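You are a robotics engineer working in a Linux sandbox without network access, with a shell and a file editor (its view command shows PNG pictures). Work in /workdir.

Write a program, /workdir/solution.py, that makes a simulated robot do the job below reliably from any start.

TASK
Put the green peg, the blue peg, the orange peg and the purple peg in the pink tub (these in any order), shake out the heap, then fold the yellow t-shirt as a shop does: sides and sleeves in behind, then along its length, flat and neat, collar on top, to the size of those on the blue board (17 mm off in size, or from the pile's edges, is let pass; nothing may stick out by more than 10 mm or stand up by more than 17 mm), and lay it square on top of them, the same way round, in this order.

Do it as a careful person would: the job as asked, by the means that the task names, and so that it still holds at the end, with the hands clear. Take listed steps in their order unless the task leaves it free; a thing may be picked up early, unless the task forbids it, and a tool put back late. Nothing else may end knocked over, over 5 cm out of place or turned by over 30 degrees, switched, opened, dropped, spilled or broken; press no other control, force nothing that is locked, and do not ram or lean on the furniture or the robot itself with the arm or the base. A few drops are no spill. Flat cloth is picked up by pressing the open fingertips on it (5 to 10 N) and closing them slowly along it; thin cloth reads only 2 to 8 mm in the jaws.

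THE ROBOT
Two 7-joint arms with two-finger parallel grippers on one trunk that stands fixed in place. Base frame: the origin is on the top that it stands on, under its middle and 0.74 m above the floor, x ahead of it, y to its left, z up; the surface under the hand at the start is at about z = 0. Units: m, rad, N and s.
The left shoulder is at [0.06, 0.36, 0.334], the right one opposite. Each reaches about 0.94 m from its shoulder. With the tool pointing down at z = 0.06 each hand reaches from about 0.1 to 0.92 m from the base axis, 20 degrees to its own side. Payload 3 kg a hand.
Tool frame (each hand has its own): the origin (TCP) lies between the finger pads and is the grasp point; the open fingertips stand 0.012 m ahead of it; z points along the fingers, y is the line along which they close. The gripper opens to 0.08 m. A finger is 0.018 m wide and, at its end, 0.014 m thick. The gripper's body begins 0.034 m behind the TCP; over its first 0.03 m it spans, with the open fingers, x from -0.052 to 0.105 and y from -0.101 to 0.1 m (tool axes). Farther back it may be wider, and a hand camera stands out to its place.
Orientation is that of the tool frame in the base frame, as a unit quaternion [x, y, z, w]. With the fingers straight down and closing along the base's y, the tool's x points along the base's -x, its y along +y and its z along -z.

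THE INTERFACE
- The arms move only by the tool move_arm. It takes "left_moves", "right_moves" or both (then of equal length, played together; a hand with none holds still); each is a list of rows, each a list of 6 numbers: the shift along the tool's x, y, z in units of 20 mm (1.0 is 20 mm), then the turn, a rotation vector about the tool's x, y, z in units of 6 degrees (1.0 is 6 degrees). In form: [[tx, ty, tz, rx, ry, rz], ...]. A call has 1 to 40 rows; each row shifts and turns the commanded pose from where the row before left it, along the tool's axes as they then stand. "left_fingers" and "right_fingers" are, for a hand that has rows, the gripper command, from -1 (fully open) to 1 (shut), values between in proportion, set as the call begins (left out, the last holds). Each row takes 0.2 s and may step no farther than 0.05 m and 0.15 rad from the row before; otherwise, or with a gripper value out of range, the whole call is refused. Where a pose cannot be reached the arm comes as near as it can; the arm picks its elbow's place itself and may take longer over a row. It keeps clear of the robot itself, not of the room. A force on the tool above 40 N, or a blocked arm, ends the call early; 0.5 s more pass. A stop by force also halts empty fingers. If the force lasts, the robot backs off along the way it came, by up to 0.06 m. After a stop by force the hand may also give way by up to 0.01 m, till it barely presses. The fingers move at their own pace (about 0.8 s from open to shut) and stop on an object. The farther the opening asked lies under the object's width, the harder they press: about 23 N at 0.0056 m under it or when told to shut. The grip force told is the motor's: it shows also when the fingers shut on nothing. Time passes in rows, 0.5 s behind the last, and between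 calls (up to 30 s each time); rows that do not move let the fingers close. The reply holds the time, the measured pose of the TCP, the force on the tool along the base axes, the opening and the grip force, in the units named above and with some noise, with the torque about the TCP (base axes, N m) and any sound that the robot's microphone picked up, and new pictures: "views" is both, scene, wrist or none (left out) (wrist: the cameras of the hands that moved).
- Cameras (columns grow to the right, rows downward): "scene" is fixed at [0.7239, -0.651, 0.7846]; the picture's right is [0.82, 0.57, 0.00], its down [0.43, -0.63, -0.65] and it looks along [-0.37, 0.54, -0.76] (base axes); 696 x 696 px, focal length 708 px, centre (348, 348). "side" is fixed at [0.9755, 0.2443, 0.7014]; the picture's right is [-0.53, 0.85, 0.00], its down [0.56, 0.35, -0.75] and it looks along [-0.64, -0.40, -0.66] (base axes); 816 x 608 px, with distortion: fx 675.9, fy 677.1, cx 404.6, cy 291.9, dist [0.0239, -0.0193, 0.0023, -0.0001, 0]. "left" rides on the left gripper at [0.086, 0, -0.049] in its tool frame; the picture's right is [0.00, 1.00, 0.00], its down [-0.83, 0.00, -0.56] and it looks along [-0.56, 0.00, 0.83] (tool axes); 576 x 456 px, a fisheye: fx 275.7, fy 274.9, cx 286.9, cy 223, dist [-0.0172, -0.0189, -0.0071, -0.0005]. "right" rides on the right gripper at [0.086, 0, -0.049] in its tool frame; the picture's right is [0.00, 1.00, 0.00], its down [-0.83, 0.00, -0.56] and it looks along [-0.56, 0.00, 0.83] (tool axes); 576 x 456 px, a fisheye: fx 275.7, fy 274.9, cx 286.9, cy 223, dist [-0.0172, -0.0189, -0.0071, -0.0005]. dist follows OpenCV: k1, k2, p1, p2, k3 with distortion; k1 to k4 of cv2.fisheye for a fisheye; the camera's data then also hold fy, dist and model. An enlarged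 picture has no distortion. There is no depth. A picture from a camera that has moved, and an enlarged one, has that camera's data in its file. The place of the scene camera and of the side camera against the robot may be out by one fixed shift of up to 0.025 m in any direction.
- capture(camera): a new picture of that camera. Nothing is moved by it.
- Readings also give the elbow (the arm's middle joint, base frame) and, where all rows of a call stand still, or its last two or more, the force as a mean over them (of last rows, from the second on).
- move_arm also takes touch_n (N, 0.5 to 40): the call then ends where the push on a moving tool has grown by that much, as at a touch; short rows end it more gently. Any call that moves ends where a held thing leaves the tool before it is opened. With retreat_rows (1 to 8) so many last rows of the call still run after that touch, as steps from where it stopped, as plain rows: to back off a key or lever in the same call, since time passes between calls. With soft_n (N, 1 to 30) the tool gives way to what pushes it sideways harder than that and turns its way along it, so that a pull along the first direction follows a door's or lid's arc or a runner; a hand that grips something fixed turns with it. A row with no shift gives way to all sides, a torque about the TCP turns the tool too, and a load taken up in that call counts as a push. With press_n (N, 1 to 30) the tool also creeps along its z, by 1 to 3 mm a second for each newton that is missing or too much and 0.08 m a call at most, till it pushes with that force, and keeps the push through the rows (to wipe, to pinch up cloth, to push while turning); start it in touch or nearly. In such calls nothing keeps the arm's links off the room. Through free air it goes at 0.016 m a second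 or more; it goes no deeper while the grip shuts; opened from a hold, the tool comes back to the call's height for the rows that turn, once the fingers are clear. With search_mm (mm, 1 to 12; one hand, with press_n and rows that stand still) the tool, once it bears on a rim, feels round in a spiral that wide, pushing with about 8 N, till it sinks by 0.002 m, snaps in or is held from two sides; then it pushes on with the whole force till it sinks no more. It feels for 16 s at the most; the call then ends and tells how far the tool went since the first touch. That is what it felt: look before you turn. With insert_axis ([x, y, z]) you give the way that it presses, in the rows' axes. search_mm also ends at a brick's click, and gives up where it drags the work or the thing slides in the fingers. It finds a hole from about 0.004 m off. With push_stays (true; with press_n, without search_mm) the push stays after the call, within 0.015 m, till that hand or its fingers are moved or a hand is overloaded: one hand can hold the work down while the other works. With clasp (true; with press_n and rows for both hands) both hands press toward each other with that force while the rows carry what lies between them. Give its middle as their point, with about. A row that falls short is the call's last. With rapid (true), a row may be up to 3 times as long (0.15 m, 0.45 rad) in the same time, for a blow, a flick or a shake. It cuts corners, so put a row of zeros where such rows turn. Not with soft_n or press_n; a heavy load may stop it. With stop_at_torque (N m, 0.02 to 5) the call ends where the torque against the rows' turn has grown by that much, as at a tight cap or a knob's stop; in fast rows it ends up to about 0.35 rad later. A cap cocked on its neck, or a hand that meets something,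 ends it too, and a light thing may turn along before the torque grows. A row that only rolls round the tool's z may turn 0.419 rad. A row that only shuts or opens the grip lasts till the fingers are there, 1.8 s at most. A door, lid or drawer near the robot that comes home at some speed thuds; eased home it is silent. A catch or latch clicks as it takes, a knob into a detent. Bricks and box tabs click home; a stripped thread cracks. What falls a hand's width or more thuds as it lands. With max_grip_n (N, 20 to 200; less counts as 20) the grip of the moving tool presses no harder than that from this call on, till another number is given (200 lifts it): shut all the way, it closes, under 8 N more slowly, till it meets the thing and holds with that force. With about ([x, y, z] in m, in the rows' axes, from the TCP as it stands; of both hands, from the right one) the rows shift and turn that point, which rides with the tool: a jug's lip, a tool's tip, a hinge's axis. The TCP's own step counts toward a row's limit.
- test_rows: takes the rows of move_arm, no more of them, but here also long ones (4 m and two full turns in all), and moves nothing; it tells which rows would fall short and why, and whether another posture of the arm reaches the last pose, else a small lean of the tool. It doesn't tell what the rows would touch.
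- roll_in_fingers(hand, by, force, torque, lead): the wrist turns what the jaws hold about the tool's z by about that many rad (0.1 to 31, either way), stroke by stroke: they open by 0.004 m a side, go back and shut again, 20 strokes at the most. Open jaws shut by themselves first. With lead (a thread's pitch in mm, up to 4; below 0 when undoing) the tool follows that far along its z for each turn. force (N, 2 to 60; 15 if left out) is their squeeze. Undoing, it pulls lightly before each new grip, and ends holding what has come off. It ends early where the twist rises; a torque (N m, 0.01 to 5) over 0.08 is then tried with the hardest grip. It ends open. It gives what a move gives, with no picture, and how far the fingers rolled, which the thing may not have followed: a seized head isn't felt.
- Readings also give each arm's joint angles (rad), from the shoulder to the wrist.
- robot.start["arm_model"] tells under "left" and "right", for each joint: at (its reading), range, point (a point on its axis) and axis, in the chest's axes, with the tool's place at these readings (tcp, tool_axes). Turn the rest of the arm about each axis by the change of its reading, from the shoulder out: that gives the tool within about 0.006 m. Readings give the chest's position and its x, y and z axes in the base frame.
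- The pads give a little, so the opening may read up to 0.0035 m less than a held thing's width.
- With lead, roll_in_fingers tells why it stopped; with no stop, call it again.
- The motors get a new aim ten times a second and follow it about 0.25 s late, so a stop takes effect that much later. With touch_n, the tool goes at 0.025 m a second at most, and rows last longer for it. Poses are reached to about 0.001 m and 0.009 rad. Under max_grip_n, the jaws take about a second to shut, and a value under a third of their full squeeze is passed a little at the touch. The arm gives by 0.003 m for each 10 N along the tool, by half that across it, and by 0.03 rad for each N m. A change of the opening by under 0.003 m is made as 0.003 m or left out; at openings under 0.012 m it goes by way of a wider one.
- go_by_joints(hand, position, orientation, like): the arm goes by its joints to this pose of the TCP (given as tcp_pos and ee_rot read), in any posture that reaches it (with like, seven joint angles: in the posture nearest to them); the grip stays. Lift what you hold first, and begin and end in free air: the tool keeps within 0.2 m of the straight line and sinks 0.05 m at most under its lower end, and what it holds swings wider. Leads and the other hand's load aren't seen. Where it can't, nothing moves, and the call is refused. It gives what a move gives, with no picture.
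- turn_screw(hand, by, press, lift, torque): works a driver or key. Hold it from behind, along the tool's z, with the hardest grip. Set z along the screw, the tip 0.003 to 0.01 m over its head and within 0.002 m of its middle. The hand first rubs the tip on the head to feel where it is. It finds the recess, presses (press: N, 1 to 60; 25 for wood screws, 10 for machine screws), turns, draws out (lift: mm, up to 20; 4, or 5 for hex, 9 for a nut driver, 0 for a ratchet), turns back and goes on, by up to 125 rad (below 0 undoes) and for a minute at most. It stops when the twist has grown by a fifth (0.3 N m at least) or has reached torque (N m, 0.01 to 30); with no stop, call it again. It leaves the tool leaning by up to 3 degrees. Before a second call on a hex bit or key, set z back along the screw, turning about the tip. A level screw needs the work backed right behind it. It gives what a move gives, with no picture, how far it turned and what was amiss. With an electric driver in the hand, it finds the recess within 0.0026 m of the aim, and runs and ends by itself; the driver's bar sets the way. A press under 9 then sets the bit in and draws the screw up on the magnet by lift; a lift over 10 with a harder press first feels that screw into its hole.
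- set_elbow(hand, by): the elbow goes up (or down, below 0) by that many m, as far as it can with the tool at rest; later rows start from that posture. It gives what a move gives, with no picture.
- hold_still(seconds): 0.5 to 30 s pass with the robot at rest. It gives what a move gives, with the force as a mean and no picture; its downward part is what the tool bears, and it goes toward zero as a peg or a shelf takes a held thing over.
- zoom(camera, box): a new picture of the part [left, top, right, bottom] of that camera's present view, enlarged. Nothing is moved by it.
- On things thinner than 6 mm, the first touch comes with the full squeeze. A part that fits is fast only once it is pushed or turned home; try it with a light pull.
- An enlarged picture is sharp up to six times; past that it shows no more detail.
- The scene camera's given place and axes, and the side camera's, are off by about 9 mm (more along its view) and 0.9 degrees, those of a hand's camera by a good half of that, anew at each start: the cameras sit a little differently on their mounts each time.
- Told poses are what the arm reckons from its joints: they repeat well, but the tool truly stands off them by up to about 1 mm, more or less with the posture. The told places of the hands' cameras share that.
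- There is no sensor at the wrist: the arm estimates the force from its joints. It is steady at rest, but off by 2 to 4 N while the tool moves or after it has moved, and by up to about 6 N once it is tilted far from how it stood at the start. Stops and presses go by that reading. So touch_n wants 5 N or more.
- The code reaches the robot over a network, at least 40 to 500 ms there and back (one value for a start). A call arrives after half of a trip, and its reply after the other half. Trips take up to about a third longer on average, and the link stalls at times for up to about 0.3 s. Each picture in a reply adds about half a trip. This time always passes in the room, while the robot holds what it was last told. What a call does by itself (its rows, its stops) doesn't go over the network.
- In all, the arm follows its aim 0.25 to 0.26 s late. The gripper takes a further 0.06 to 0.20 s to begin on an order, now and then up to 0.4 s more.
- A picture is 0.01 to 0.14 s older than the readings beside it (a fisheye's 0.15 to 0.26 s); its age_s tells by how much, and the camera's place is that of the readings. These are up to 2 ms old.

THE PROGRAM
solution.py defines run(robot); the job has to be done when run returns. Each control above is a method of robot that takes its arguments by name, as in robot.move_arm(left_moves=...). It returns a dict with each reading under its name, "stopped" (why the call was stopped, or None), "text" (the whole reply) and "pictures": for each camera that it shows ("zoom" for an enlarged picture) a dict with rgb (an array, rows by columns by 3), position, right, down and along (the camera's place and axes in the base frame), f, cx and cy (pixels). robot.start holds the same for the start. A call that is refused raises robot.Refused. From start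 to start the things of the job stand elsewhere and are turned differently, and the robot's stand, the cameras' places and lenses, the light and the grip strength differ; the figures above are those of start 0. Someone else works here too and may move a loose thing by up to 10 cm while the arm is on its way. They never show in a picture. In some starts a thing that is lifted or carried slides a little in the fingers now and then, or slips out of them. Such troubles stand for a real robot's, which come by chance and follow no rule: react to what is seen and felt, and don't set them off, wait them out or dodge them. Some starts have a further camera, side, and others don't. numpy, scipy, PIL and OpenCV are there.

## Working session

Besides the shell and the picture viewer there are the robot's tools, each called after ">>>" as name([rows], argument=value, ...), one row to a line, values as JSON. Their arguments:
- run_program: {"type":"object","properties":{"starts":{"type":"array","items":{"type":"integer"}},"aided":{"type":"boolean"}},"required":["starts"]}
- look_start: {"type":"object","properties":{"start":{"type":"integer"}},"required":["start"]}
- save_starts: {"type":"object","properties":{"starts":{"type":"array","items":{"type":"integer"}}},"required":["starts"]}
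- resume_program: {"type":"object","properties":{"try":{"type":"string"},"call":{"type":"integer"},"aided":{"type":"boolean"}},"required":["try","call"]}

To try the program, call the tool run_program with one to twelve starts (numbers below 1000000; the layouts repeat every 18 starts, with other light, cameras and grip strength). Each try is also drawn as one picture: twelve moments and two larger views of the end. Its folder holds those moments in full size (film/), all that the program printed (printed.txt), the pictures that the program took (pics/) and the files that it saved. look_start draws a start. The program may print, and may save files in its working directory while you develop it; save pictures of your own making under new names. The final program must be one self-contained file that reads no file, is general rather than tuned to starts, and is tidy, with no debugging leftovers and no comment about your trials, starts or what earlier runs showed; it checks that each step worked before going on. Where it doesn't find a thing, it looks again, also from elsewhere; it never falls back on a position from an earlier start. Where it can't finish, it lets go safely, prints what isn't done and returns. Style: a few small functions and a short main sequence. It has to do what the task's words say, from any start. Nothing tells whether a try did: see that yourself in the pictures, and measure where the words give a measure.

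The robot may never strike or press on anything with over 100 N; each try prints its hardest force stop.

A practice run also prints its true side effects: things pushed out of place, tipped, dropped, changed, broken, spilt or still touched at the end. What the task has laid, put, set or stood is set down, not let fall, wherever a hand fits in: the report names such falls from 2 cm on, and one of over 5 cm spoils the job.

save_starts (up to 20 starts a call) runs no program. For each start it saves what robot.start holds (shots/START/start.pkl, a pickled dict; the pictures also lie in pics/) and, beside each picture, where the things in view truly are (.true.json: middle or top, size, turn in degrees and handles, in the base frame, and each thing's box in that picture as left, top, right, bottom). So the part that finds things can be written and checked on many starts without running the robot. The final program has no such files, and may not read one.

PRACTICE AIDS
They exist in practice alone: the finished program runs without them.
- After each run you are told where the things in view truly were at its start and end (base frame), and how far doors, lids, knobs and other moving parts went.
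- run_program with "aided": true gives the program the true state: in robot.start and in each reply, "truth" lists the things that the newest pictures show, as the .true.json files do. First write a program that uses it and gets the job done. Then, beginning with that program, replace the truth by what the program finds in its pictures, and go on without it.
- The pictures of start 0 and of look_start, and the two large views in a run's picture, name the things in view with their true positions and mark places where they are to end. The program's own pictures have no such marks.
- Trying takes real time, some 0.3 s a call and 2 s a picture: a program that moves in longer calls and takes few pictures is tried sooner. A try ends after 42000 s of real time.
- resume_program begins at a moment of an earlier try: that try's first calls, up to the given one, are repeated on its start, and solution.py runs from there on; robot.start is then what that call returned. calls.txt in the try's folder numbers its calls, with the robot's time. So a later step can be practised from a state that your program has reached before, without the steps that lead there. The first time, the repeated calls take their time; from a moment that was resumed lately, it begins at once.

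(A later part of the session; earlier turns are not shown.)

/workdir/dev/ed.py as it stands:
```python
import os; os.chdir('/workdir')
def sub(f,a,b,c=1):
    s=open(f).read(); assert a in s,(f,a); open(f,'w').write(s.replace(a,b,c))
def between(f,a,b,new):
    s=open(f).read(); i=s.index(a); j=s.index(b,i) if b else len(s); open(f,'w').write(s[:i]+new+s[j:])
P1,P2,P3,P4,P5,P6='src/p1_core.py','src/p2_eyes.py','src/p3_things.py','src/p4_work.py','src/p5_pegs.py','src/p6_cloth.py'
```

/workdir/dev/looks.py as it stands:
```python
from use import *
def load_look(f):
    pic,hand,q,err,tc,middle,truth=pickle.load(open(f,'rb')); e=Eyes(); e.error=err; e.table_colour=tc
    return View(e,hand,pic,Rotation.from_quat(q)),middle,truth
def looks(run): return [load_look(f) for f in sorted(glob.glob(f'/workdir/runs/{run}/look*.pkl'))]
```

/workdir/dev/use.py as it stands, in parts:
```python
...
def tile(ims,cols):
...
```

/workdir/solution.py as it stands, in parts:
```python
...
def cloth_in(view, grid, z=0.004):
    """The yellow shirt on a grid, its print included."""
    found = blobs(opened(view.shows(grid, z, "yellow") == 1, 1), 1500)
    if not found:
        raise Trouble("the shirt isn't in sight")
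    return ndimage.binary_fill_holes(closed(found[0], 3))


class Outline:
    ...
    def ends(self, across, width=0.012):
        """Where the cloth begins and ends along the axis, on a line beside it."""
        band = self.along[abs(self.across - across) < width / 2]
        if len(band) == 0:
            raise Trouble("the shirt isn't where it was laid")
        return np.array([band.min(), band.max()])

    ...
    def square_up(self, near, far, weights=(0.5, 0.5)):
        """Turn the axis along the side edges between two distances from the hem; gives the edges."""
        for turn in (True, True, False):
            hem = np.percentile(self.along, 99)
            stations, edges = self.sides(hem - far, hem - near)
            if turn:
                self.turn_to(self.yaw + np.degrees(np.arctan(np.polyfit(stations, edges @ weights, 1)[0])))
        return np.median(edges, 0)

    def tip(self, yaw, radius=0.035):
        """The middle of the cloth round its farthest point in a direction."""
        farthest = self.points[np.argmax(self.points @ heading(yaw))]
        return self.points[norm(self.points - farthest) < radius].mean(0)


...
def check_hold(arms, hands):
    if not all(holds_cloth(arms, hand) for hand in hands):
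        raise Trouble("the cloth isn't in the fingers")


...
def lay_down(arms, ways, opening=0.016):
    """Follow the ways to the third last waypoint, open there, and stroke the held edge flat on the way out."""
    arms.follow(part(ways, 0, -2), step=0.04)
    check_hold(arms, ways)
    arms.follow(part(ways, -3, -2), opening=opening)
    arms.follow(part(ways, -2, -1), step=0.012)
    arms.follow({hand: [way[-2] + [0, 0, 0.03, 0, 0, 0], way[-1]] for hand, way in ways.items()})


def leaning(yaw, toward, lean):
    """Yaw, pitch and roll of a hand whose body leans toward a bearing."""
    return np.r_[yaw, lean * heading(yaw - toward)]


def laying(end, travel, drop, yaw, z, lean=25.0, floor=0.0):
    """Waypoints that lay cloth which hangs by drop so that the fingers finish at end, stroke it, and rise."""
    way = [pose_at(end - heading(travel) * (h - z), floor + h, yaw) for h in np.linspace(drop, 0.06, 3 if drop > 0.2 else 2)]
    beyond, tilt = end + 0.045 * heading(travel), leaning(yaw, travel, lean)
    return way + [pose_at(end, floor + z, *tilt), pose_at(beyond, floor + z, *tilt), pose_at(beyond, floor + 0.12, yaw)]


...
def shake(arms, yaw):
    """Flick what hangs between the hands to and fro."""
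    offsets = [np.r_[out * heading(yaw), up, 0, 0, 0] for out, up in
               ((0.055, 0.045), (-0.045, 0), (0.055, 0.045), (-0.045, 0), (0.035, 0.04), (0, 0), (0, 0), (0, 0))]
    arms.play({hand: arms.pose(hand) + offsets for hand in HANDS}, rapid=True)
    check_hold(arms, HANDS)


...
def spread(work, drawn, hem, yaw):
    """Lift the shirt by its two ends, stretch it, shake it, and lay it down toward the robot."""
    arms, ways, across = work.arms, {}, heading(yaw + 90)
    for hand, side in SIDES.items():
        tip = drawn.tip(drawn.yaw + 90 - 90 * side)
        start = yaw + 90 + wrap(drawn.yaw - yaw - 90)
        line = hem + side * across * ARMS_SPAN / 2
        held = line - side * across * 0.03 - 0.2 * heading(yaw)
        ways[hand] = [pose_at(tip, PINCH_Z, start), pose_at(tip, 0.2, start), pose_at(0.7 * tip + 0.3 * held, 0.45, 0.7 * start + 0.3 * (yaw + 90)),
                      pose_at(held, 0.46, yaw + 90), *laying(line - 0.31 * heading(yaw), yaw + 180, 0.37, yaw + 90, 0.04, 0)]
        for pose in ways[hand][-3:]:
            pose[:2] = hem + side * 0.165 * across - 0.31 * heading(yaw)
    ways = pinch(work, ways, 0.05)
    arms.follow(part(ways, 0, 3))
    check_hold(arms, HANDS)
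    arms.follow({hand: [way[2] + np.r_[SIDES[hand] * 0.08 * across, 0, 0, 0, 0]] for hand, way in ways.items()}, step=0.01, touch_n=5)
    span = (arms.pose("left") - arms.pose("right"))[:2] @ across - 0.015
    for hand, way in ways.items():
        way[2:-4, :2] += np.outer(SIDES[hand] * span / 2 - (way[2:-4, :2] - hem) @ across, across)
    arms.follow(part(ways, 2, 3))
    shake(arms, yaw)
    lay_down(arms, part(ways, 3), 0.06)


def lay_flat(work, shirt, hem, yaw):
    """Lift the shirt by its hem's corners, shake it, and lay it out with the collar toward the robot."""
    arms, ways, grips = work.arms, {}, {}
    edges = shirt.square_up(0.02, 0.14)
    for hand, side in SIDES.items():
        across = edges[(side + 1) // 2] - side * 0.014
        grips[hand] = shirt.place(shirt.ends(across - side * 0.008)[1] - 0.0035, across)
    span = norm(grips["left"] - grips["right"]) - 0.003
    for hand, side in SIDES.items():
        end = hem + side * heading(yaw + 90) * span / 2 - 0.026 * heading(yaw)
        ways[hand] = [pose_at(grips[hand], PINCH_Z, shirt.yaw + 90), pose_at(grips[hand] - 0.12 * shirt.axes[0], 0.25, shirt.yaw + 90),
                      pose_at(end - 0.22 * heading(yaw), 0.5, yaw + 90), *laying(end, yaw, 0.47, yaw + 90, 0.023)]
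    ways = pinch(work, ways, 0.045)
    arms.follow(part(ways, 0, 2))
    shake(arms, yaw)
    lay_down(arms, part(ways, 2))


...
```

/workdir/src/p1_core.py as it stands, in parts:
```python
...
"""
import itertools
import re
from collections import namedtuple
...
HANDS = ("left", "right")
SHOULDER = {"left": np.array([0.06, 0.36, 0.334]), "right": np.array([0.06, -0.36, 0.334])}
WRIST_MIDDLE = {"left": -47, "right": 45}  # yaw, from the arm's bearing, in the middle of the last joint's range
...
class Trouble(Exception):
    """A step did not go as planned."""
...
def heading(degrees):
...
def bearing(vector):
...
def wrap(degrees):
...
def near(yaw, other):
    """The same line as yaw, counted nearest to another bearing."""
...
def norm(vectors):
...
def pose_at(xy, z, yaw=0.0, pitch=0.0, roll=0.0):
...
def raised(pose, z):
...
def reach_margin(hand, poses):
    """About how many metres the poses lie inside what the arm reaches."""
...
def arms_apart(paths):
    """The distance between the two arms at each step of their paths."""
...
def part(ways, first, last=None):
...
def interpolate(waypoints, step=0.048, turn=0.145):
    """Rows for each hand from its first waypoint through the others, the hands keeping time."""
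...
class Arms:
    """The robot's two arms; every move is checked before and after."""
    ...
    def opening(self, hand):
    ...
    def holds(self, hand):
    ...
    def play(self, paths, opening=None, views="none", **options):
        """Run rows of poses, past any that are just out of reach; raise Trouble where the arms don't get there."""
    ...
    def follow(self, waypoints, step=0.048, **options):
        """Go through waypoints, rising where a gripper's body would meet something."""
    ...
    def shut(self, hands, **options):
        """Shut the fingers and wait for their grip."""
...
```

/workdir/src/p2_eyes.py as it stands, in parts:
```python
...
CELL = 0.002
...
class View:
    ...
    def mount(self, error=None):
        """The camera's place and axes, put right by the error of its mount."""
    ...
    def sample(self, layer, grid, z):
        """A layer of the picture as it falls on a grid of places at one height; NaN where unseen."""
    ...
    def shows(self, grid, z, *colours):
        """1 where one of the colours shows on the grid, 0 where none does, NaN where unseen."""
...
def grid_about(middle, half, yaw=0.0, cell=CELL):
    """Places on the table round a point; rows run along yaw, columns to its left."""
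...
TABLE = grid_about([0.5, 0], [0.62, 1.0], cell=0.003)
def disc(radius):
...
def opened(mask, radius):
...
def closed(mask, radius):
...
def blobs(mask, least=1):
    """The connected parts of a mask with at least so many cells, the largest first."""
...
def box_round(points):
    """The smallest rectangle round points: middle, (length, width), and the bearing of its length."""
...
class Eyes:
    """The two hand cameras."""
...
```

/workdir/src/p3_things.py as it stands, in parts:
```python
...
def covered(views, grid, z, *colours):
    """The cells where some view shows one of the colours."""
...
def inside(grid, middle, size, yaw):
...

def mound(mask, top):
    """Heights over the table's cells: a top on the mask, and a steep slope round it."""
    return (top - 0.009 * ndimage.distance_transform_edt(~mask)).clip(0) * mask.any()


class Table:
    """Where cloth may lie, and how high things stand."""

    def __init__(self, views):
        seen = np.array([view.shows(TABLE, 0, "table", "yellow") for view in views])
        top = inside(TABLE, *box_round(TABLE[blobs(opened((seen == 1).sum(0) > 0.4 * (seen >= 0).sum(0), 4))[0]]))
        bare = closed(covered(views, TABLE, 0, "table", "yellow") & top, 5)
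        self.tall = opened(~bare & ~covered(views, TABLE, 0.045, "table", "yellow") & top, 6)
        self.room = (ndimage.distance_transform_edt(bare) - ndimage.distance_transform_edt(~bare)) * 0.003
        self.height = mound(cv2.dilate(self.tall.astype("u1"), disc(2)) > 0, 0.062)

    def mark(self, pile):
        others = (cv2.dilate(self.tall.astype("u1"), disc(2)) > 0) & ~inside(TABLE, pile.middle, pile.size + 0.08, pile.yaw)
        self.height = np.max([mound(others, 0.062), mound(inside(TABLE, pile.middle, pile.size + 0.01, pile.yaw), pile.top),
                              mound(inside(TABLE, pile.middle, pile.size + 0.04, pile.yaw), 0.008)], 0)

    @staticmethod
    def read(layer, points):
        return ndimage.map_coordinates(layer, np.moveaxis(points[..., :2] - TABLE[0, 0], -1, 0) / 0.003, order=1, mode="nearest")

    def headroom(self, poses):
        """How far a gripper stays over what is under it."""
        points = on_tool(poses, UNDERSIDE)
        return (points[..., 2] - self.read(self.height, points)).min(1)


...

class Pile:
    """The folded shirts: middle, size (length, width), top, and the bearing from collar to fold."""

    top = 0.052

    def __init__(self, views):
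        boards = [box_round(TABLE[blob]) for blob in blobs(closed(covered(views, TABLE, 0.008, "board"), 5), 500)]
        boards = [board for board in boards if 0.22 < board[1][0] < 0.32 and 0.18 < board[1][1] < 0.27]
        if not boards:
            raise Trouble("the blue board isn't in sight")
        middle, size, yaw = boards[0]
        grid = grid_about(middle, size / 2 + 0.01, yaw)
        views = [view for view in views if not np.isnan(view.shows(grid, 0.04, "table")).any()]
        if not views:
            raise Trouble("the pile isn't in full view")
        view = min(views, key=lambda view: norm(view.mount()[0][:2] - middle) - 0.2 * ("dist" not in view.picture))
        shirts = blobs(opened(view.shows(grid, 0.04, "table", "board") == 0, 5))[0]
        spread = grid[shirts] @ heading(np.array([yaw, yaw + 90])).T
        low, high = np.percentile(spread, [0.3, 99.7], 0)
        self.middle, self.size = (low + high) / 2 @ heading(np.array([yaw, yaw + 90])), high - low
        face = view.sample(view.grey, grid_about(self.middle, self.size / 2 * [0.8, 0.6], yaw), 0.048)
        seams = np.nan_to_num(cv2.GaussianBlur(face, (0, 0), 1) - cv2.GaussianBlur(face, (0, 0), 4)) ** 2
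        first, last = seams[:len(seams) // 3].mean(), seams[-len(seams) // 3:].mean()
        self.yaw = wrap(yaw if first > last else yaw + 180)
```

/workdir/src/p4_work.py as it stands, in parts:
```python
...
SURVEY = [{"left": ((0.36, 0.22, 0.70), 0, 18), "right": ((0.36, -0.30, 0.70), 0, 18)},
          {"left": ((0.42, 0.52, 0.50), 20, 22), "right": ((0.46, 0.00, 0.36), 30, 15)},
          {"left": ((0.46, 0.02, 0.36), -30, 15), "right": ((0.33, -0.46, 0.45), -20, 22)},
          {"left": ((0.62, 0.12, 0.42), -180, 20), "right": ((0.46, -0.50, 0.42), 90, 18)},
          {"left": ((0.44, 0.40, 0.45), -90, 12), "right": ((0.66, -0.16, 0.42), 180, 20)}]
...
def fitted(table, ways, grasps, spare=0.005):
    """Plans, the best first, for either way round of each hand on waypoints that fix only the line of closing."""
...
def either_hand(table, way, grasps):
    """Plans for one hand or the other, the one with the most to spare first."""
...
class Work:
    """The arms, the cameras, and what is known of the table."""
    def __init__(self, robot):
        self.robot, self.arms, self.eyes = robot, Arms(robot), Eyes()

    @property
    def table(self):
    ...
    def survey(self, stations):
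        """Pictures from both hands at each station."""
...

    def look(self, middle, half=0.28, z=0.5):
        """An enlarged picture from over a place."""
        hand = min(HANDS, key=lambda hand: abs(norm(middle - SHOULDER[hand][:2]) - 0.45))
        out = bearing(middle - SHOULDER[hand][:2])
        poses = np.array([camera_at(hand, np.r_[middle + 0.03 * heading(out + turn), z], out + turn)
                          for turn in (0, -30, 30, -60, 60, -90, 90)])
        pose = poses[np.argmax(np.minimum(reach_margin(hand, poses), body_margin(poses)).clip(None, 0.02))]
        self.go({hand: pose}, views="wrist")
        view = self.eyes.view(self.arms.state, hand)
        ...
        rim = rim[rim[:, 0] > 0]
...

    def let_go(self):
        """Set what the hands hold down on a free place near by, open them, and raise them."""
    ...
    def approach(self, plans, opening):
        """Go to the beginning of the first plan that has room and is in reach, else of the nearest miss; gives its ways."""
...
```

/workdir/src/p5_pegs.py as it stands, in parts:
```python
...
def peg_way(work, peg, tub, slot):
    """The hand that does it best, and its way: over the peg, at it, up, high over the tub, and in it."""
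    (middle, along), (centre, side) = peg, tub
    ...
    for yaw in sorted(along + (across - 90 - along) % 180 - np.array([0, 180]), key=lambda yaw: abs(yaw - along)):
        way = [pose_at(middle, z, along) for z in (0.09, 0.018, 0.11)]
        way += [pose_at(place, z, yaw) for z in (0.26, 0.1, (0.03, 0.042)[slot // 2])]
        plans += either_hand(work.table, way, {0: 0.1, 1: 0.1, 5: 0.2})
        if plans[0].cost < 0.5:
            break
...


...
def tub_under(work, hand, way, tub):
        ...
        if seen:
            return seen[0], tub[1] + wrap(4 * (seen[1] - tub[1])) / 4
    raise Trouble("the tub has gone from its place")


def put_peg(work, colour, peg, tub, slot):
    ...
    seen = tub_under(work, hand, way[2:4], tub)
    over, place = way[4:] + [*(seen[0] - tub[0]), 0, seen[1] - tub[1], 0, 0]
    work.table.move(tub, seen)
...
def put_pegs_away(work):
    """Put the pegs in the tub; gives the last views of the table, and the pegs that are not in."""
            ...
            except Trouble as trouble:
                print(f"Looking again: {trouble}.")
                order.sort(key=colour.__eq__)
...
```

```bash
cd /workdir; PYTHONPATH=dev python3 - <<'E'
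from ed import *
sub(P5,'''    """The hand that does it best, and its way: over the peg, at it, up, high over the tub, and in it."""''','''    """The hand that does it best, and its way: over the peg, at it, up, high over the tub, and just over it."""''')
sub(P5,'''        way = [pose_at(middle, z, along) for z in (0.09, 0.018, 0.11)]
        way += [pose_at(place, z, yaw) for z in (0.26, 0.1, (0.03, 0.042)[slot // 2])]
        plans += either_hand(work.table, way, {0: 0.1, 1: 0.1, 5: 0.2})
''','''        way = [pose_at(middle, z, along) for z in (0.09, 0.018, 0.11)] + [pose_at(place, z, yaw) for z in (0.26, 0.078)]
        plans += either_hand(work.table, way, {0: 0.05, 1: 0.1, 4: 0.2})
''')
between(P5,'    over, place = way[4:]','    return seen\n','''    over = way[4] + [*(seen[0] - tub[0]), 0, seen[1] - tub[1], 0, 0]
    work.table.add(inside(TABLE, seen[0], 0.12, seen[1]), 0.057)
    arms.follow({hand: [raised(over, 0.12), over]})
    if arms.opening(hand) < 0.012:
        raise Trouble(f"the {colour} peg has slipped out")
    arms.play(interpolate({hand: [arms.pose(hand), raised(over, (0.03, 0.042)[slot // 2])]}), touch_n=8)
    if arms.pose(hand)[2] > 0.06:
        raise Trouble("the tub has gone from its place")
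    arms.play(interpolate({hand: [arms.pose(hand)] * 5 + [raised(over, 0.12)]}), opening=arms.opening(hand) + 0.008)
''')
between(P3,'def mound(','    @staticmethod','''class Table:
    """Where cloth may lie, and how high things stand."""

    def __init__(self, views, pile=None):
        seen = np.array([view.shows(TABLE, 0, "table", "yellow") for view in views])
        top = inside(TABLE, *box_round(TABLE[blobs(opened((seen == 1).sum(0) > 0.4 * (seen >= 0).sum(0), 4))[0]]))
        bare = closed(covered(views, TABLE, 0, "table", "yellow") & top, 5)
        tall = opened(~bare & ~covered(views, TABLE, 0.045, "table", "yellow") & top, 6)
        self.room = (ndimage.distance_transform_edt(bare) - ndimage.distance_transform_edt(~bare)) * 0.003
        self.height = np.zeros(bare.shape)
        if pile:
            tall &= ~inside(TABLE, pile.middle, pile.size + 0.08, pile.yaw)
            self.add(inside(TABLE, pile.middle, pile.size + 0.04, pile.yaw), 0.008)
            self.add(inside(TABLE, pile.middle, pile.size + 0.01, pile.yaw), pile.top)
        self.add(cv2.dilate(tall.astype("u1"), disc(2)) > 0, 0.062)

    def add(self, mask, top):
        """Enter a thing of some height, with a steep slope round it."""
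        if mask.any():
            self.height = np.maximum(self.height, top - 0.009 * ndimage.distance_transform_edt(~mask))

''')
E
cat > src/p6_cloth.py <<'E'


# ---------------------------------------------------------------- seeing the shirt

K = dict(e1=0.012, e2=-0.002, w_hem=0.176, w_sh=0.178, gap=0.055, len_gap=0.05, length=0.23, nose=0.015, lay_z=0.033, inset=0.0)


class Outline:
    """The shirt as it lies, measured along an axis from collar to hem and across it to the left."""

    def __init__(self, view, middle, yaw, z=0.005):
        grid = grid_about(middle, 0.34, yaw)
        yellow = view.shows(grid, z, "yellow")
        found = blobs(opened(yellow == 1, 1), 1500)
        if not found:
            raise Trouble("the shirt isn't in sight")
        cloth = ndimage.binary_fill_holes(closed(found[0], 3))
        rim = cv2.dilate(np.pad(cloth, 2).astype("u1"), disc(2)) > 0
        self.whole = not np.isnan(np.pad(yellow, 2, constant_values=np.nan)[rim]).any()
        self.front_up = (opened(view.shows(grid, z, "blue", "board") == 1, 1) & cloth).sum() * CELL ** 2 > 0.001
        self.points = grid[cloth]
        self.middle = self.points.mean(0)
        self.corners = cv2.approxPolyDP(cv2.convexHull(self.points.astype("f4")), 0.008, True)[:, 0].astype(float)
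        self.turn_to(yaw)

    def turn_to(self, yaw):
        self.yaw, self.axes = yaw, heading(np.array([yaw, yaw + 90]))
        self.along, self.across = self.axes @ self.points.T

    def place(self, along, across):
        return np.array([along, across]) @ self.axes

    def ends(self, across, width=0.012):
        """Where the cloth begins and ends along the axis, on a line beside it."""
        band = self.along[abs(self.across - across) < width / 2]
        if len(band) == 0:
            raise Trouble("the shirt isn't as it was laid")
        return np.array([band.min(), band.max()])

    def sides(self, first, last):
        """The right and left edges at each centimetre between two distances from the hem."""
        hem = np.percentile(self.along, 99.5)
        bands = [self.across[abs(hem - self.along - station) < 0.003] for station in np.arange(first, last, 0.01)]
        if min(map(len, bands)) == 0:
            raise Trouble("the shirt isn't as it was laid")
        return np.array([[band.min(), band.max()] for band in bands])

    def square_up(self, first, last, weights=(0.5, 0.5)):
        """Turn the axis along the side edges between two distances from the hem; gives the edges."""
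        for _ in range(2):
            edge = self.sides(first, last) @ weights
            self.turn_to(self.yaw - np.degrees(np.arctan(np.polyfit(np.arange(len(edge)) * 0.01, edge, 1)[0])))
        return np.median(self.sides(first, last), 0)

    def hem(self, yaw):
        """The right and left corners of a square end that faces about toward yaw, or None."""
        for right, left in sorted(zip(self.corners, np.roll(self.corners, -1, 0)), key=lambda edge: -norm(edge[1] - edge[0])):
            span, out = norm(left - right), bearing(left - right) - 90
            along, across = heading(np.array([out, out + 90])) @ (self.points - (left + right) / 2).T
            end = (along > -0.07) & (along < -0.01)
            filled = (end & (abs(across) < span / 2 - 0.01)).sum() * CELL ** 2 / (0.06 * (span - 0.02))
            if 0.14 < span < 0.345 and abs(wrap(out - yaw)) < 60 and filled > 0.93 and abs(across[end]).max() < span / 2 + 0.03:
                return right, left
        return None

    def tip(self, yaw, radius=0.035):
        """The middle of the cloth round its farthest point in a direction."""
        farthest = self.points[np.argmax(self.points @ heading(yaw))]
        return self.points[norm(self.points - farthest) < radius].mean(0)

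    def long_axis(self):
        """The bearing of the shirt's longest reach, toward the left arm."""
        yaw = bearing(np.linalg.eigh(np.cov(self.points.T))[1][:, 1])
        return near(yaw, bearing(SHOULDER["left"][:2] - SHOULDER["right"][:2] + [-0.4, 0]))


def see_shirt(work, middle, yaw):
    """The shirt's outline from right over it; looks all over the table if it isn't near the middle given."""
    for _ in range(4):
        try:
            shirt = Outline(work.look(middle), middle, yaw)
            if shirt.whole and norm(shirt.middle - middle) < 0.12:
                return shirt
            middle = shirt.middle
        except Trouble:
            middle = shirt_place(work.survey(SURVEY[2::-1]))
    raise Trouble("the shirt isn't in full view")


def shirt_place(views):
    found = blobs(covered(views, TABLE, 0.02, "yellow"), 1000)
    if not found:
        raise Trouble("the shirt isn't in sight")
    return TABLE[found[0]].mean(0)


# ---------------------------------------------------------------- handling cloth

PINCH_Z = 0.0125
SIDES = {"left": 1, "right": -1}
PINCH = {1: 20}


def check_hold(arms, hands):
    if not all(arms.holds(hand) and arms.opening(hand) < 0.03 for hand in hands):
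        raise Trouble("the cloth isn't in the fingers")


def pinching(point, yaw, pitch=0.0, roll=0.0):
    """Waypoints over a point of the cloth and on it."""
    return [pose_at(point, z, yaw, pitch, roll) for z in (0.1, PINCH_Z)]


def pinch(work, plans, gap):
    """Pinch the cloth as the first fit plan begins; gives the rest of its ways."""
    arms, ways = work.arms, work.approach(plans, gap)
    for way in ways.values():
        way[1, 2] += 0.012 * (np.cos(np.radians(way[1, 4])) - 1) + 0.009 * abs(np.sin(np.radians(way[1, 4])))
    arms.follow({hand: [way[1] + [0, 0, rise, 0, 0, 0] for rise in (0.03, 0.012, 0.004, 0)] for hand, way in ways.items()})
    arms.shut(ways, max_grip_n=25)
    check_hold(arms, ways)
    return part(ways, 2)


def leaning(yaw, toward, lean):
    """Yaw, pitch and roll of a hand whose body leans toward a bearing."""
    return np.r_[yaw, lean * heading(yaw - toward)]


def laying(end, travel, drop, yaw, z, lean=25.0, stroke=0.045):
    """Waypoints that lay cloth which hangs by drop so that the fingers finish at end, stroke it, and rise."""
    way = [pose_at(end - heading(travel) * (h - z), h, yaw) for h in np.linspace(drop, 0.06, 3 if drop > 0.2 else 2)]
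    beyond, tilt = end + stroke * heading(travel), leaning(yaw, travel, lean)
    return way + [pose_at(end, z, *tilt), pose_at(beyond, z, *tilt), pose_at(beyond, 0.12, yaw)]


def lay_down(arms, ways, opening=0.016):
    """Follow the ways to the third last waypoint, open there, and stroke the held edge flat on the way out."""
    arms.follow(part(ways, 0, -2), step=0.04)
    arms.follow({hand: [way[-3]] * 2 + [*np.linspace(way[-3], way[-2], 5), way[-2] + [0, 0, 0.03, 0, 0, 0], way[-1]]
                 for hand, way in ways.items()}, opening=opening)


def shake(arms, yaw):
    """Flick what hangs between the hands to and fro."""
    offsets = [np.r_[out * heading(yaw), up, 0, 0, 0] for out, up in
               ((0.055, 0.045), (-0.045, 0), (0.055, 0.045), (-0.045, 0), (0.035, 0.04), (0, 0), (0, 0))]
    arms.play({hand: arms.pose(hand) + offsets for hand in HANDS}, rapid=True)
    check_hold(arms, HANDS)


# ---------------------------------------------------------------- shaking out

Site = namedtuple("Site", "hem yaw middle")
# A t-shirt's rough outline, from the middle of its hem, and where the hands will work on it.
SHIRT = np.array([[along, side * across] for side in (1, -1) for along, across in
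                  [(0, 0), (0, 0.08), (0, 0.156), (-0.06, 0.156), (-0.12, 0.156), (-0.18, 0.156), (-0.27, 0.2),
                   (-0.33, 0.2), (-0.39, 0.125), (-0.44, 0.055), (-0.15, 0.06), (-0.3, 0.08)]])
STANCES = [((-0.44, 0.14, 0.5), (-0.44, -0.14, 0.5)), ((0, 0.14, 0.02), (0, -0.14, 0.02)),
           ((0, 0.09, 0.02), (-0.395, 0.09, 0.02)), ((0, -0.09, 0.02), (-0.395, -0.09, 0.02))]


def choose_site(table):
    """The place with the most room for the flat shirt, in reach of both hands."""
    hems, best = TABLE[::3, ::3][table.room[::3, ::3] > 0.01], []
    for yaw in range(-10, 91, 5):
        axes = heading(np.array([yaw, yaw + 90]))
        score = table.read(table.room, hems[:, None] + SHIRT @ axes).min(1).clip(None, 0.06)
        top = np.argsort(-score)[:400]
        for stance in STANCES:
            poses = {hand: np.c_[hems[top] + place[:2] @ axes, np.tile([place[2], 0, 0, 0], (len(top), 1))]
                     for hand, place in zip(HANDS, np.array(stance))}
            for hand, pose in poses.items():
                pose[:, 3] = bearing(pose[:, :2] - SHOULDER[hand][:2]) + WRIST_MIDDLE[hand]
                score[top] = np.min([score[top], reach_margin(hand, pose) + 0.03, norm(pose[:, :2]) - 0.15], 0)
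            score[top] = np.minimum(score[top], arms_apart(poses) + 0.03)
        best.append((score[top].max(), yaw, hems[top[score[top].argmax()]]))
    _, yaw, hem = max(best, key=lambda entry: entry[0])
    return Site(hem, yaw, hem - 0.22 * heading(yaw))


def pull_out(work, heap, site):
    """Draw the heap's end toward the left hand; gives where the heap's middle then lies."""
    yaw = heap.long_axis()
    tip, tail = heap.tip(yaw), heap.tip(yaw + 180)
    ends = grid_about(tip, 0.3, cell=0.01).reshape(-1, 2)
    ends = ends[(abs(norm(ends - tip) - 0.24) < 0.02) & (norm(ends - tail) > min(0.35, norm(tip - tail) + 0.2))]
    score = [work.table.read(work.table.room, tip + (ends - tip) * share) - 0.05 for share in (0.5, 0.75, 1)]
    for hand in HANDS:
        out = norm(ends - SHOULDER[hand][:2])
        score += [0.76 - out, out - 0.27]
    end = ends[np.argmax(np.min(score, 0))]
    drawn = yaw + wrap(bearing(end - heap.middle) - yaw)
    way = [*pinching(tip, yaw), pose_at(tip, 0.06, yaw), pose_at((tip + end) / 2, 0.12, (yaw + drawn) / 2),
           *laying(end, drawn, 0.06, drawn, 0.024, 0, 0.03)[1:]]
    lay_down(work.arms, pinch(work, either_hand(work.table, way, PINCH), 0.05), 0.04)
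    return (end + tail) / 2


def two_ends(shirt):
    """For each hand, the end of the shirt on its side."""
    return {hand: shirt.tip(shirt.long_axis() + 90 - 90 * side) for hand, side in SIDES.items()}


def spread(work, drawn, site):
    """Lift the shirt by its two ends, stretch it, shake it, and lay it down toward the robot."""
    arms, ways, (along, across) = work.arms, {}, heading(np.array([site.yaw, site.yaw + 90]))
    start, yaw = site.yaw + 90 + wrap(drawn.long_axis() - site.yaw - 90), site.yaw + 90
    for (hand, side), tip in zip(SIDES.items(), two_ends(drawn).values()):
        held = site.hem - 0.08 * along + side * 0.165 * across
        ways[hand] = [*pinching(tip, start), pose_at(tip, 0.2, start),
                      pose_at(0.7 * tip + 0.3 * held, 0.42, 0.7 * start + 0.3 * yaw), pose_at(held, 0.42 - 0.015 * side, yaw),
                      *(pose_at(site.hem + out * along + side * wide * across, z, yaw) for out, wide, z in
                        ((0, 0.23, 0.33 - 0.015 * side), (-0.17, 0.21, 0.17), (-0.33, 0.17, 0.04), (-0.33, 0.17, 0.04), (-0.33, 0.17, 0.13)))]
    ways = pinch(work, fitted(work.table, ways, PINCH), 0.05)
    arms.follow(part(ways, 0, 3))
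    check_hold(arms, HANDS)
    arms.follow({hand: [way[2] + np.r_[SIDES[hand] * 0.05 * across, 0, 0, 0, 0]] for hand, way in ways.items()})
    arms.follow({hand: [way[2] + np.r_[SIDES[hand] * 0.085 * across, 0, 0, 0, 0]] for hand, way in ways.items()}, step=0.01, touch_n=5)
    span = (arms.pose("left") - arms.pose("right"))[:2] @ across - 0.015
    for hand, way in ways.items():
        out = SIDES[hand] * (way[2:, :2] - site.hem) @ across
        way[2:, :2] += np.outer(SIDES[hand] * (np.minimum(np.r_[span, out[1:]], span / 2) - out), across)
    arms.follow(part(ways, 2, 3))
    shake(arms, site.yaw)
    lay_down(arms, part(ways, 3), 0.05)
    return site.middle + 0.03 * along


def lay_flat(work, shirt, site):
    """Lift the shirt by its hem's corners, shake it, and lay it out with the collar toward the robot."""
    arms, ways, grips = work.arms, {}, {}
    right, left = shirt.hem(site.yaw)
    shirt.turn_to(site.yaw + wrap(bearing(left - right) - 90 - site.yaw))
    for (hand, side), corner in zip(SIDES.items(), (left, right)):
        across = corner @ shirt.axes[1] - side * 0.016
        grips[hand] = shirt.place(shirt.ends(across)[1] - 0.005, across)
    span, along = norm(grips["left"] - grips["right"]) - 0.003, heading(site.yaw)
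    for hand, side in SIDES.items():
        end = site.hem + side * heading(site.yaw + 90) * span / 2 - 0.026 * along
        ways[hand] = [*pinching(grips[hand], shirt.yaw + 90), pose_at(grips[hand] - 0.12 * shirt.axes[0], 0.25, shirt.yaw + 90),
                      pose_at(end - 0.3 * along, 0.5, site.yaw + 90), *laying(end, site.yaw, 0.47, site.yaw + 90, 0.023)]
    ways = pinch(work, fitted(work.table, ways, PINCH), 0.045)
    arms.follow(part(ways, 0, 2))
    shake(arms, site.yaw)
    lay_down(arms, part(ways, 2))
    return site.middle


# ---------------------------------------------------------------- folding

def side_plans(table, shirt, side, at_hem, at_shoulder, beyond):
    """Plans that lift the shirt on a line along it, so that its side hangs, and lay it back with the side underneath.

    The line is laid a little beyond where it lay, which draws the body taut."""
    grips = {"left": shirt.place(shirt.ends(at_hem)[1] - 0.014, at_hem),
             "right": shirt.place(shirt.ends(at_shoulder)[0] + 0.02, at_shoulder)}
    out = side * shirt.axes[1]
    return fitted(table, {hand: [*pinching(grip, shirt.yaw), pose_at(grip - 0.015 * out, 0.06, shirt.yaw),
                                 *laying(grip + beyond * out, shirt.yaw + 90 * side, 0.16, shirt.yaw, 0.026)]
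                          for hand, grip in grips.items()}, PINCH)


def fold_first_side(work, shirt, site):
    """Fold the side that has more room, and draw the shirt that way if the other side needs it."""
    middle, options = shirt.square_up(0.03, 0.2).mean(), []
    for shift, side in itertools.product((0, 0.015, 0.03), (1, -1)):
        first = side_plans(work.table, shirt, side, middle + side * 0.086, middle + side * 0.089, K["e1"] + shift)
        moved = copy.copy(shirt)
        moved.points = shirt.points + side * (shift + 0.015) * shirt.axes[1]
        moved.turn_to(shirt.yaw)
        line = middle + side * (shift + 0.015 - 0.088)
        options.append((max(first[0].lack, side_plans(work.table, moved, -side, line, line, K["e2"])[0].lack), first))
        if options[-1][0] < 0.002:
            break
    lay_down(work.arms, pinch(work, min(options, key=lambda option: round(option[0], 3))[1], K["gap"]))
    return shirt.middle


def fold_second_side(work, shirt, site):
    """Fold the side whose sleeve still shows, to the width of the pile."""
    body, chest = np.median(shirt.sides(0.03, 0.2), 0), shirt.sides(0.27, 0.35)
    side = 1 if chest[:, 1].max() - body[1] > body[0] - chest[:, 0].min() else -1
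    done = (1 - side) // 2
    shirt.square_up(0.01, 0.39, np.eye(2)[done])
    at_hem, at_shoulder = (np.median(shirt.sides(first, first + 0.06)[:, done]) for first in (0.02, 0.33))
    plans = side_plans(work.table, shirt, side, at_hem + side * K["w_hem"], at_shoulder + side * K["w_sh"], K["e2"])
    lay_down(work.arms, pinch(work, plans, K["gap"]))
    return shirt.middle


def stack_plans(table, strip, pile):
    """Plans that lift the strip on the line of its last fold and lay it on the pile, the hem's half underneath.

    The hands lean so as to pass each other and the arm's base; where that won't do, the left one grips farther in."""
    line = np.percentile(strip.along, 0.02) + K["length"]
    from_hem = np.percentile(strip.along, 99.5) - line
    edges = np.median(strip.sides(from_hem - 0.02, from_hem + 0.02), 0)
    middle = np.median(strip.sides(from_hem, from_hem + 0.17).mean(1))
    yaw, end = strip.yaw + wrap(pile.yaw - strip.yaw), K["length"] / 2 - 0.002 - K["nose"]
    tilts = {"left": leaning(yaw + 90, yaw - 20, 50), "right": leaning(yaw + 90, yaw - 110, 25)}
    stations = ((-0.22, 0.26), (-0.215, 0.22), (-0.16, 0.165), (-0.1, 0.11), (-0.045, 0.06), (0, K["lay_z"]), (0.04, K["lay_z"]), (0.04, 0.12))
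    for inset in (0, 0.012, 0.024):
        ways = {}
        for hand, across in (("left", edges[1] - 0.015 - inset - K["inset"]), ("right", edges[0] + 0.015)):
            grip, tilt = strip.place(line, across), leaning(strip.yaw + 90, strip.yaw + 90 * SIDES[hand], 18)
            track = pile.middle + (across - middle) * heading(yaw + 90)
            ways[hand] = [*pinching(grip, *tilt), pose_at(grip, 0.08, *tilt), pose_at(grip, 0.3, *tilt),
                          *(pose_at(track + (end + along) * heading(yaw), pile.top + z, *tilts[hand]) for along, z in stations)]
        ways["right"][-1][:2] -= 0.05 * heading(yaw + 90)
        yield from fitted(table, ways, PINCH)


def stack(work, strip, site):
    """Fold the strip along its length, laying it on the pile as it doubles."""
    strip.square_up(0.03, 0.38)
    pile = work.pile = Pile([work.look(work.pile.middle, 0.2, 0.42)], work.pile)
    ways = pinch(work, stack_plans(work.table, strip, pile), K["len_gap"])
    work.arms.follow(part(ways, 0, 3), step=0.04)
    check_hold(work.arms, HANDS)
    lay_down(work.arms, part(ways, 3), 0.02)
    return pile.middle


def next_step(shirt, site):
    """What the shirt needs next, going by how it lies."""
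    hem = shirt.hem(site.yaw)
    if hem and shirt.front_up and 0.415 < np.ptp(shirt.along) < 0.48 and abs(wrap(bearing(hem[1] - hem[0]) - 90 - site.yaw)) < 25:
        width = np.ptp(shirt.square_up(0.03, 0.2))
        for least, most, step in ((0.29, 0.34, fold_first_side), (0.215, 0.28, fold_second_side), (0.15, 0.215, stack)):
            if least < width <= most:
                return step
    if hem and norm(hem[1] - hem[0]) > 0.265:
        return lay_flat
    ends = two_ends(shirt)
    in_reach = all(norm(end - SHOULDER[hand][:2]) < 0.82 for hand, end in ends.items())
    return spread if in_reach and norm(ends["left"] - ends["right"]) > 0.27 else pull_out


def fold_shirt(work, views):
    """Look at the shirt and do what it needs next, till it is on the pile."""
    work.pile = Pile(views)
    work.arms.table = Table(views, work.pile)
    site, middle = choose_site(work.table), shirt_place(views)
    for _ in range(K.get("rounds", 8)):
        try:
            shirt = see_shirt(work, middle, site.yaw)
            step = next_step(shirt, site)
            middle = step(work, shirt, site)
            if step is stack:
                return work.look(middle, 0.2, 0.42)
        except Trouble as trouble:
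            print(f"Looking again: {trouble}.")
            work.let_go()


def run(robot):
    work = Work(robot)
    views, left_out = put_pegs_away(work)
    fold_shirt(work, views)
E
PYTHONPATH=dev python3 - <<'E'
from ed import *
sub(P1,'import itertools\n','import copy\nimport itertools\n')
between(P3,'class Pile:',None,'''class Pile:
    """The folded shirts: middle, size (length, width), top, and the bearing from collar to fold."""

    top = 0.052

    def __init__(self, views, before=None):
        boards = [box_round(TABLE[blob]) for blob in blobs(closed(covered(views, TABLE, 0.008, "board"), 5), 300)]
        boards = [board for board in boards if 0.22 < board[1][0] < 0.32 and 0.18 < board[1][1] < 0.27]
        if not boards and not before:
            raise Trouble("the blue board isn't in sight")
        middle, size, yaw = boards[0] if boards else (before.middle, before.size + 0.035, before.yaw)
        grid = grid_about(middle, size / 2 + 0.01, yaw)
        views = [view for view in views if not np.isnan(view.shows(grid, 0.04, "table")).any()]
        if not views:
            raise Trouble("the pile isn't in full view")
        view = min(views, key=lambda view: norm(view.mount()[0][:2] - middle))
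        shirts = blobs(opened(view.shows(grid, 0.04, "table", "board") == 0, 5))[0]
        spread = grid[shirts] @ heading(np.array([yaw, yaw + 90])).T
        low, high = np.percentile(spread, [0.3, 99.7], 0)
        self.middle, self.size = (low + high) / 2 @ heading(np.array([yaw, yaw + 90])), high - low
        face = view.sample(view.grey, grid_about(self.middle, self.size / 2 * [0.8, 0.6], yaw), 0.048)
        seams = np.nan_to_num(cv2.GaussianBlur(face, (0, 0), 1) - cv2.GaussianBlur(face, (0, 0), 4)) ** 2
        first, last = seams[:len(seams) // 3].mean(), seams[-len(seams) // 3:].mean()
        self.yaw = wrap(near(yaw, before.yaw) if before else yaw if first > last else yaw + 180)
''')
sub(P4,'''        self.robot, self.arms, self.eyes = robot, Arms(robot), Eyes()
''','''        self.robot, self.arms, self.eyes, self.pile = robot, Arms(robot), Eyes(), None
''')
sub(P4,'def look(self, middle, half=0.28, z=0.5):','def look(self, middle, half=0.3, z=0.5):')
E
cat > dev/t_step.py <<'E'
from looks import *
for run,ax in (('011_start135',50),('012_start144',50),('012_start146',40),('012_start147',45),('012_start149',-5),('012_start150',45),('012_start153',50)):
    for i,(v,m,t) in enumerate(looks(run)):
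        try:
            s=Outline(v,m,ax); h=s.hem(ax); e=two_ends(s)
            print(run,i,'whole',s.whole,'front',s.front_up,'len %.3f'%np.ptp(s.along),'hem',h and ('%.3f'%norm(h[1]-h[0]),round(bearing(h[1]-h[0])-90-ax)),'ends %.3f'%norm(e['left']-e['right']),[round(norm(q-SHOULDER[k][:2]),2) for k,q in e.items()],'ax %.0f'%s.long_axis(),next_step(s,Site(None,ax,None)).__name__)
        except Trouble as e: print(run,i,e)
E
cd dev; python3 t_step.py; python3 t_looks.py 45 0.2 3 012_start153:6,8
```

```text
011_start135 0 whole True front False len 0.218 hem None ends 0.215 [np.float64(0.96), np.float64(0.57)] ax 190 pull_out
011_start135 1 whole True front False len 0.208 hem None ends 0.351 [np.float64(0.72), np.float64(0.56)] ax 133 spread
011_start135 2 whole True front True len 0.324 hem None ends 0.451 [np.float64(0.36), np.float64(0.46)] ax 144 spread
011_start135 3 whole True front True len 0.448 hem ('0.304', 2) ends 0.452 [np.float64(0.38), np.float64(0.26)] ax 51 fold_first_side
011_start135 4 whole True front True len 0.446 hem ('0.234', 0) ends 0.414 [np.float64(0.6), np.float64(0.25)] ax 50 fold_second_side
011_start135 5 whole True front True len 0.450 hem ('0.198', -1) ends 0.436 [np.float64(0.62), np.float64(0.23)] ax 45 stack
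012_start144 0 whole True front False len 0.196 hem None ends 0.218 [np.float64(0.89), np.float64(0.54)] ax 171 pull_out
012_start146 0 whole True front False len 0.224 hem None ends 0.216 [np.float64(0.94), np.float64(0.59)] ax 182 pull_out
012_start146 1 whole True front False len 0.202 hem None ends 0.365 [np.float64(0.7), np.float64(0.57)] ax 128 spread
012_start146 2 whole True front True len 0.314 hem None ends 0.415 [np.float64(0.41), np.float64(0.43)] ax 125 spread
012_start147 0 whole True front False len 0.206 hem None ends 0.213 [np.float64(1.01), np.float64(0.57)] ax 177 pull_out
012_start147 1 whole True front False len 0.214 hem None ends 0.368 [np.float64(0.75), np.float64(0.55)] ax 123 spread
012_start147 2 whole True front True len 0.308 hem None ends 0.370 [np.float64(0.4), np.float64(0.41)] ax 139 spread
012_start149 0 whole True front False len 0.214 hem None ends 0.213 [np.float64(0.45), np.float64(0.23)] ax 132 pull_out
012_start149 1 whole True front False len 0.204 hem None ends 0.363 [np.float64(0.36), np.float64(0.21)] ax 77 spread
012_start149 2 whole True front True len 0.326 hem None ends 0.369 [np.float64(0.3), np.float64(0.51)] ax 87 spread
012_start150 0 whole True front False len 0.202 hem None ends 0.214 [np.float64(0.94), np.float64(0.6)] ax 174 pull_out
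012_start150 1 whole True front False len 0.198 hem None ends 0.393 [np.float64(0.68), np.float64(0.57)] ax 127 spread
012_start150 2 whole True front True len 0.298 hem None ends 0.387 [np.float64(0.35), np.float64(0.43)] ax 138 spread
012_start153 0 whole True front False len 0.220 hem None ends 0.215 [np.float64(0.96), np.float64(0.57)] ax 189 pull_out
012_start153 1 whole True front False len 0.206 hem None ends 0.353 [np.float64(0.71), np.float64(0.56)] ax 132 spread
012_start153 2 whole True front True len 0.308 hem None ends 0.377 [np.float64(0.38), np.float64(0.46)] ax 142 spread
012_start153 3 whole True front True len 0.450 hem ('0.304', 2) ends 0.451 [np.float64(0.67), np.float64(0.24)] ax 50 fold_first_side
012_start153 4 whole True front True len 0.444 hem ('0.254', 3) ends 0.423 [np.float64(0.45), np.float64(0.26)] ax 54 fold_second_side
012_start153 5 whole True front True len 0.442 hem ('0.158', 1) ends 0.423 [np.float64(0.44), np.float64(0.26)] ax 54 stack
012_start153 6 the shirt isn't in sight
012_start153 7 whole True front True len 0.234 hem ('0.156', 1) ends 0.237 [np.float64(0.53), np.float64(0.46)] ax 208 pull_out
012_start153 8 whole True front True len 0.280 hem None ends 0.244 [np.float64(0.28), np.float64(0.56)] ax 39 pull_out
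```

```bash
cd /workdir/dev; cat > /tmp/t.py <<'E'
import sys; sys.path.insert(0,'/workdir/dev')
from looks import *
for run,ax in (('011_start135',50),('012_start146',40),('012_start147',45),('012_start149',-5),('012_start150',45),('012_start153',50)):
  for k in (1,2):
    v,m,t=looks(run)[k]; self=Outline(v,m,ax)
    for right,left in zip(self.corners,np.roll(self.corners,-1,0)):
        span, out = norm(left - right), bearing(left - right) - 90
        if span<0.14: continue
        along, across = heading(np.array([out, out + 90])) @ (self.points - (left + right) / 2).T
        end = (along > -0.07) & (along < -0.01)
        filled = (end & (abs(across) < span / 2 - 0.01)).sum() * CELL ** 2 / (0.06 * (span - 0.02))
        print(run,k,'span %.3f out %.0f filled %.2f ext %.3f'%(span,wrap(out-ax),filled,abs(across[end]).max()-span/2), np.round(t['own_corners'][:2],3)[:,:2].tolist() if k==2 and abs(wrap(out-ax))<60 else '',(right.round(3),left.round(3)) if k==2 and abs(wrap(out-ax))<60 else '')
E
python3 /tmp/t.py
```

```text
011_start135 1 span 0.286 out -2 filled 0.90 ext 0.094  
011_start135 1 span 0.143 out 127 filled 1.00 ext 0.087  
011_start135 2 span 0.307 out -61 filled 0.68 ext 0.027  
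011_start135 2 span 0.160 out 15 filled 1.00 ext 0.144 [[0.581, 0.011], [0.325, 0.147]] (array([0.468, 0.085]), array([0.323, 0.152]))
011_start135 2 span 0.200 out 76 filled 0.69 ext 0.054  
011_start135 2 span 0.436 out -174 filled 0.91 ext 0.044  
012_start146 1 span 0.309 out 6 filled 0.92 ext 0.086  
012_start146 1 span 0.181 out 132 filled 0.95 ext 0.089  
012_start146 2 span 0.168 out 15 filled 1.00 ext 0.140 [[0.646, -0.047], [0.4, 0.137]] (array([0.546, 0.05 ]), array([0.408, 0.146]))
012_start146 2 span 0.223 out 86 filled 0.91 ext 0.027  
012_start146 2 span 0.274 out -178 filled 0.86 ext 0.101  
012_start146 2 span 0.298 out -72 filled 0.94 ext 0.016  
012_start147 1 span 0.309 out -5 filled 0.91 ext 0.090  
012_start147 2 span 0.144 out 9 filled 1.00 ext 0.171 [[0.597, -0.037], [0.339, 0.128]] (array([ 0.598, -0.035]), array([0.482, 0.049]))
012_start147 2 span 0.166 out 16 filled 1.00 ext 0.146 [[0.597, -0.037], [0.339, 0.128]] (array([0.482, 0.049]), array([0.337, 0.13 ]))
012_start147 2 span 0.210 out 86 filled 0.93 ext 0.029  
012_start147 2 span 0.379 out -176 filled 0.89 ext 0.016  
012_start147 2 span 0.289 out -71 filled 0.90 ext 0.013  
012_start149 1 span 0.196 out 126 filled 0.89 ext 0.089  
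012_start149 1 span 0.270 out -2 filled 0.89 ext 0.090  
012_start149 2 span 0.204 out 14 filled 1.00 ext 0.094 [[0.61, 0.1], [0.558, 0.39]] (array([0.615, 0.182]), array([0.582, 0.384]))
012_start149 2 span 0.237 out 84 filled 0.95 ext 0.028  
012_start149 2 span 0.354 out -174 filled 0.80 ext 0.035  
012_start149 2 span 0.256 out -71 filled 0.89 ext 0.042  
012_start150 1 span 0.296 out -2 filled 0.93 ext 0.094  
012_start150 2 span 0.214 out 11 filled 1.00 ext 0.096 [[0.623, -0.009], [0.373, 0.169]] (array([0.553, 0.059]), array([0.376, 0.179]))
012_start150 2 span 0.231 out 80 filled 0.90 ext 0.028  
012_start150 2 span 0.358 out -179 filled 0.79 ext 0.037  
012_start150 2 span 0.286 out -75 filled 0.90 ext 0.021  
012_start153 1 span 0.286 out -1 filled 0.91 ext 0.099  
012_start153 2 span 0.165 out 5 filled 1.00 ext 0.149 [[0.618, 0.016], [0.346, 0.169]] (array([0.62 , 0.016]), array([0.485, 0.111]))
012_start153 2 span 0.146 out 14 filled 1.00 ext 0.165 [[0.618, 0.016], [0.346, 0.169]] (array([0.485, 0.111]), array([0.353, 0.175]))
012_start153 2 span 0.213 out 84 filled 0.84 ext 0.040  
012_start153 2 span 0.367 out -176 filled 0.93 ext 0.041  
012_start153 2 span 0.292 out -74 filled 0.93 ext 0.018  
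```

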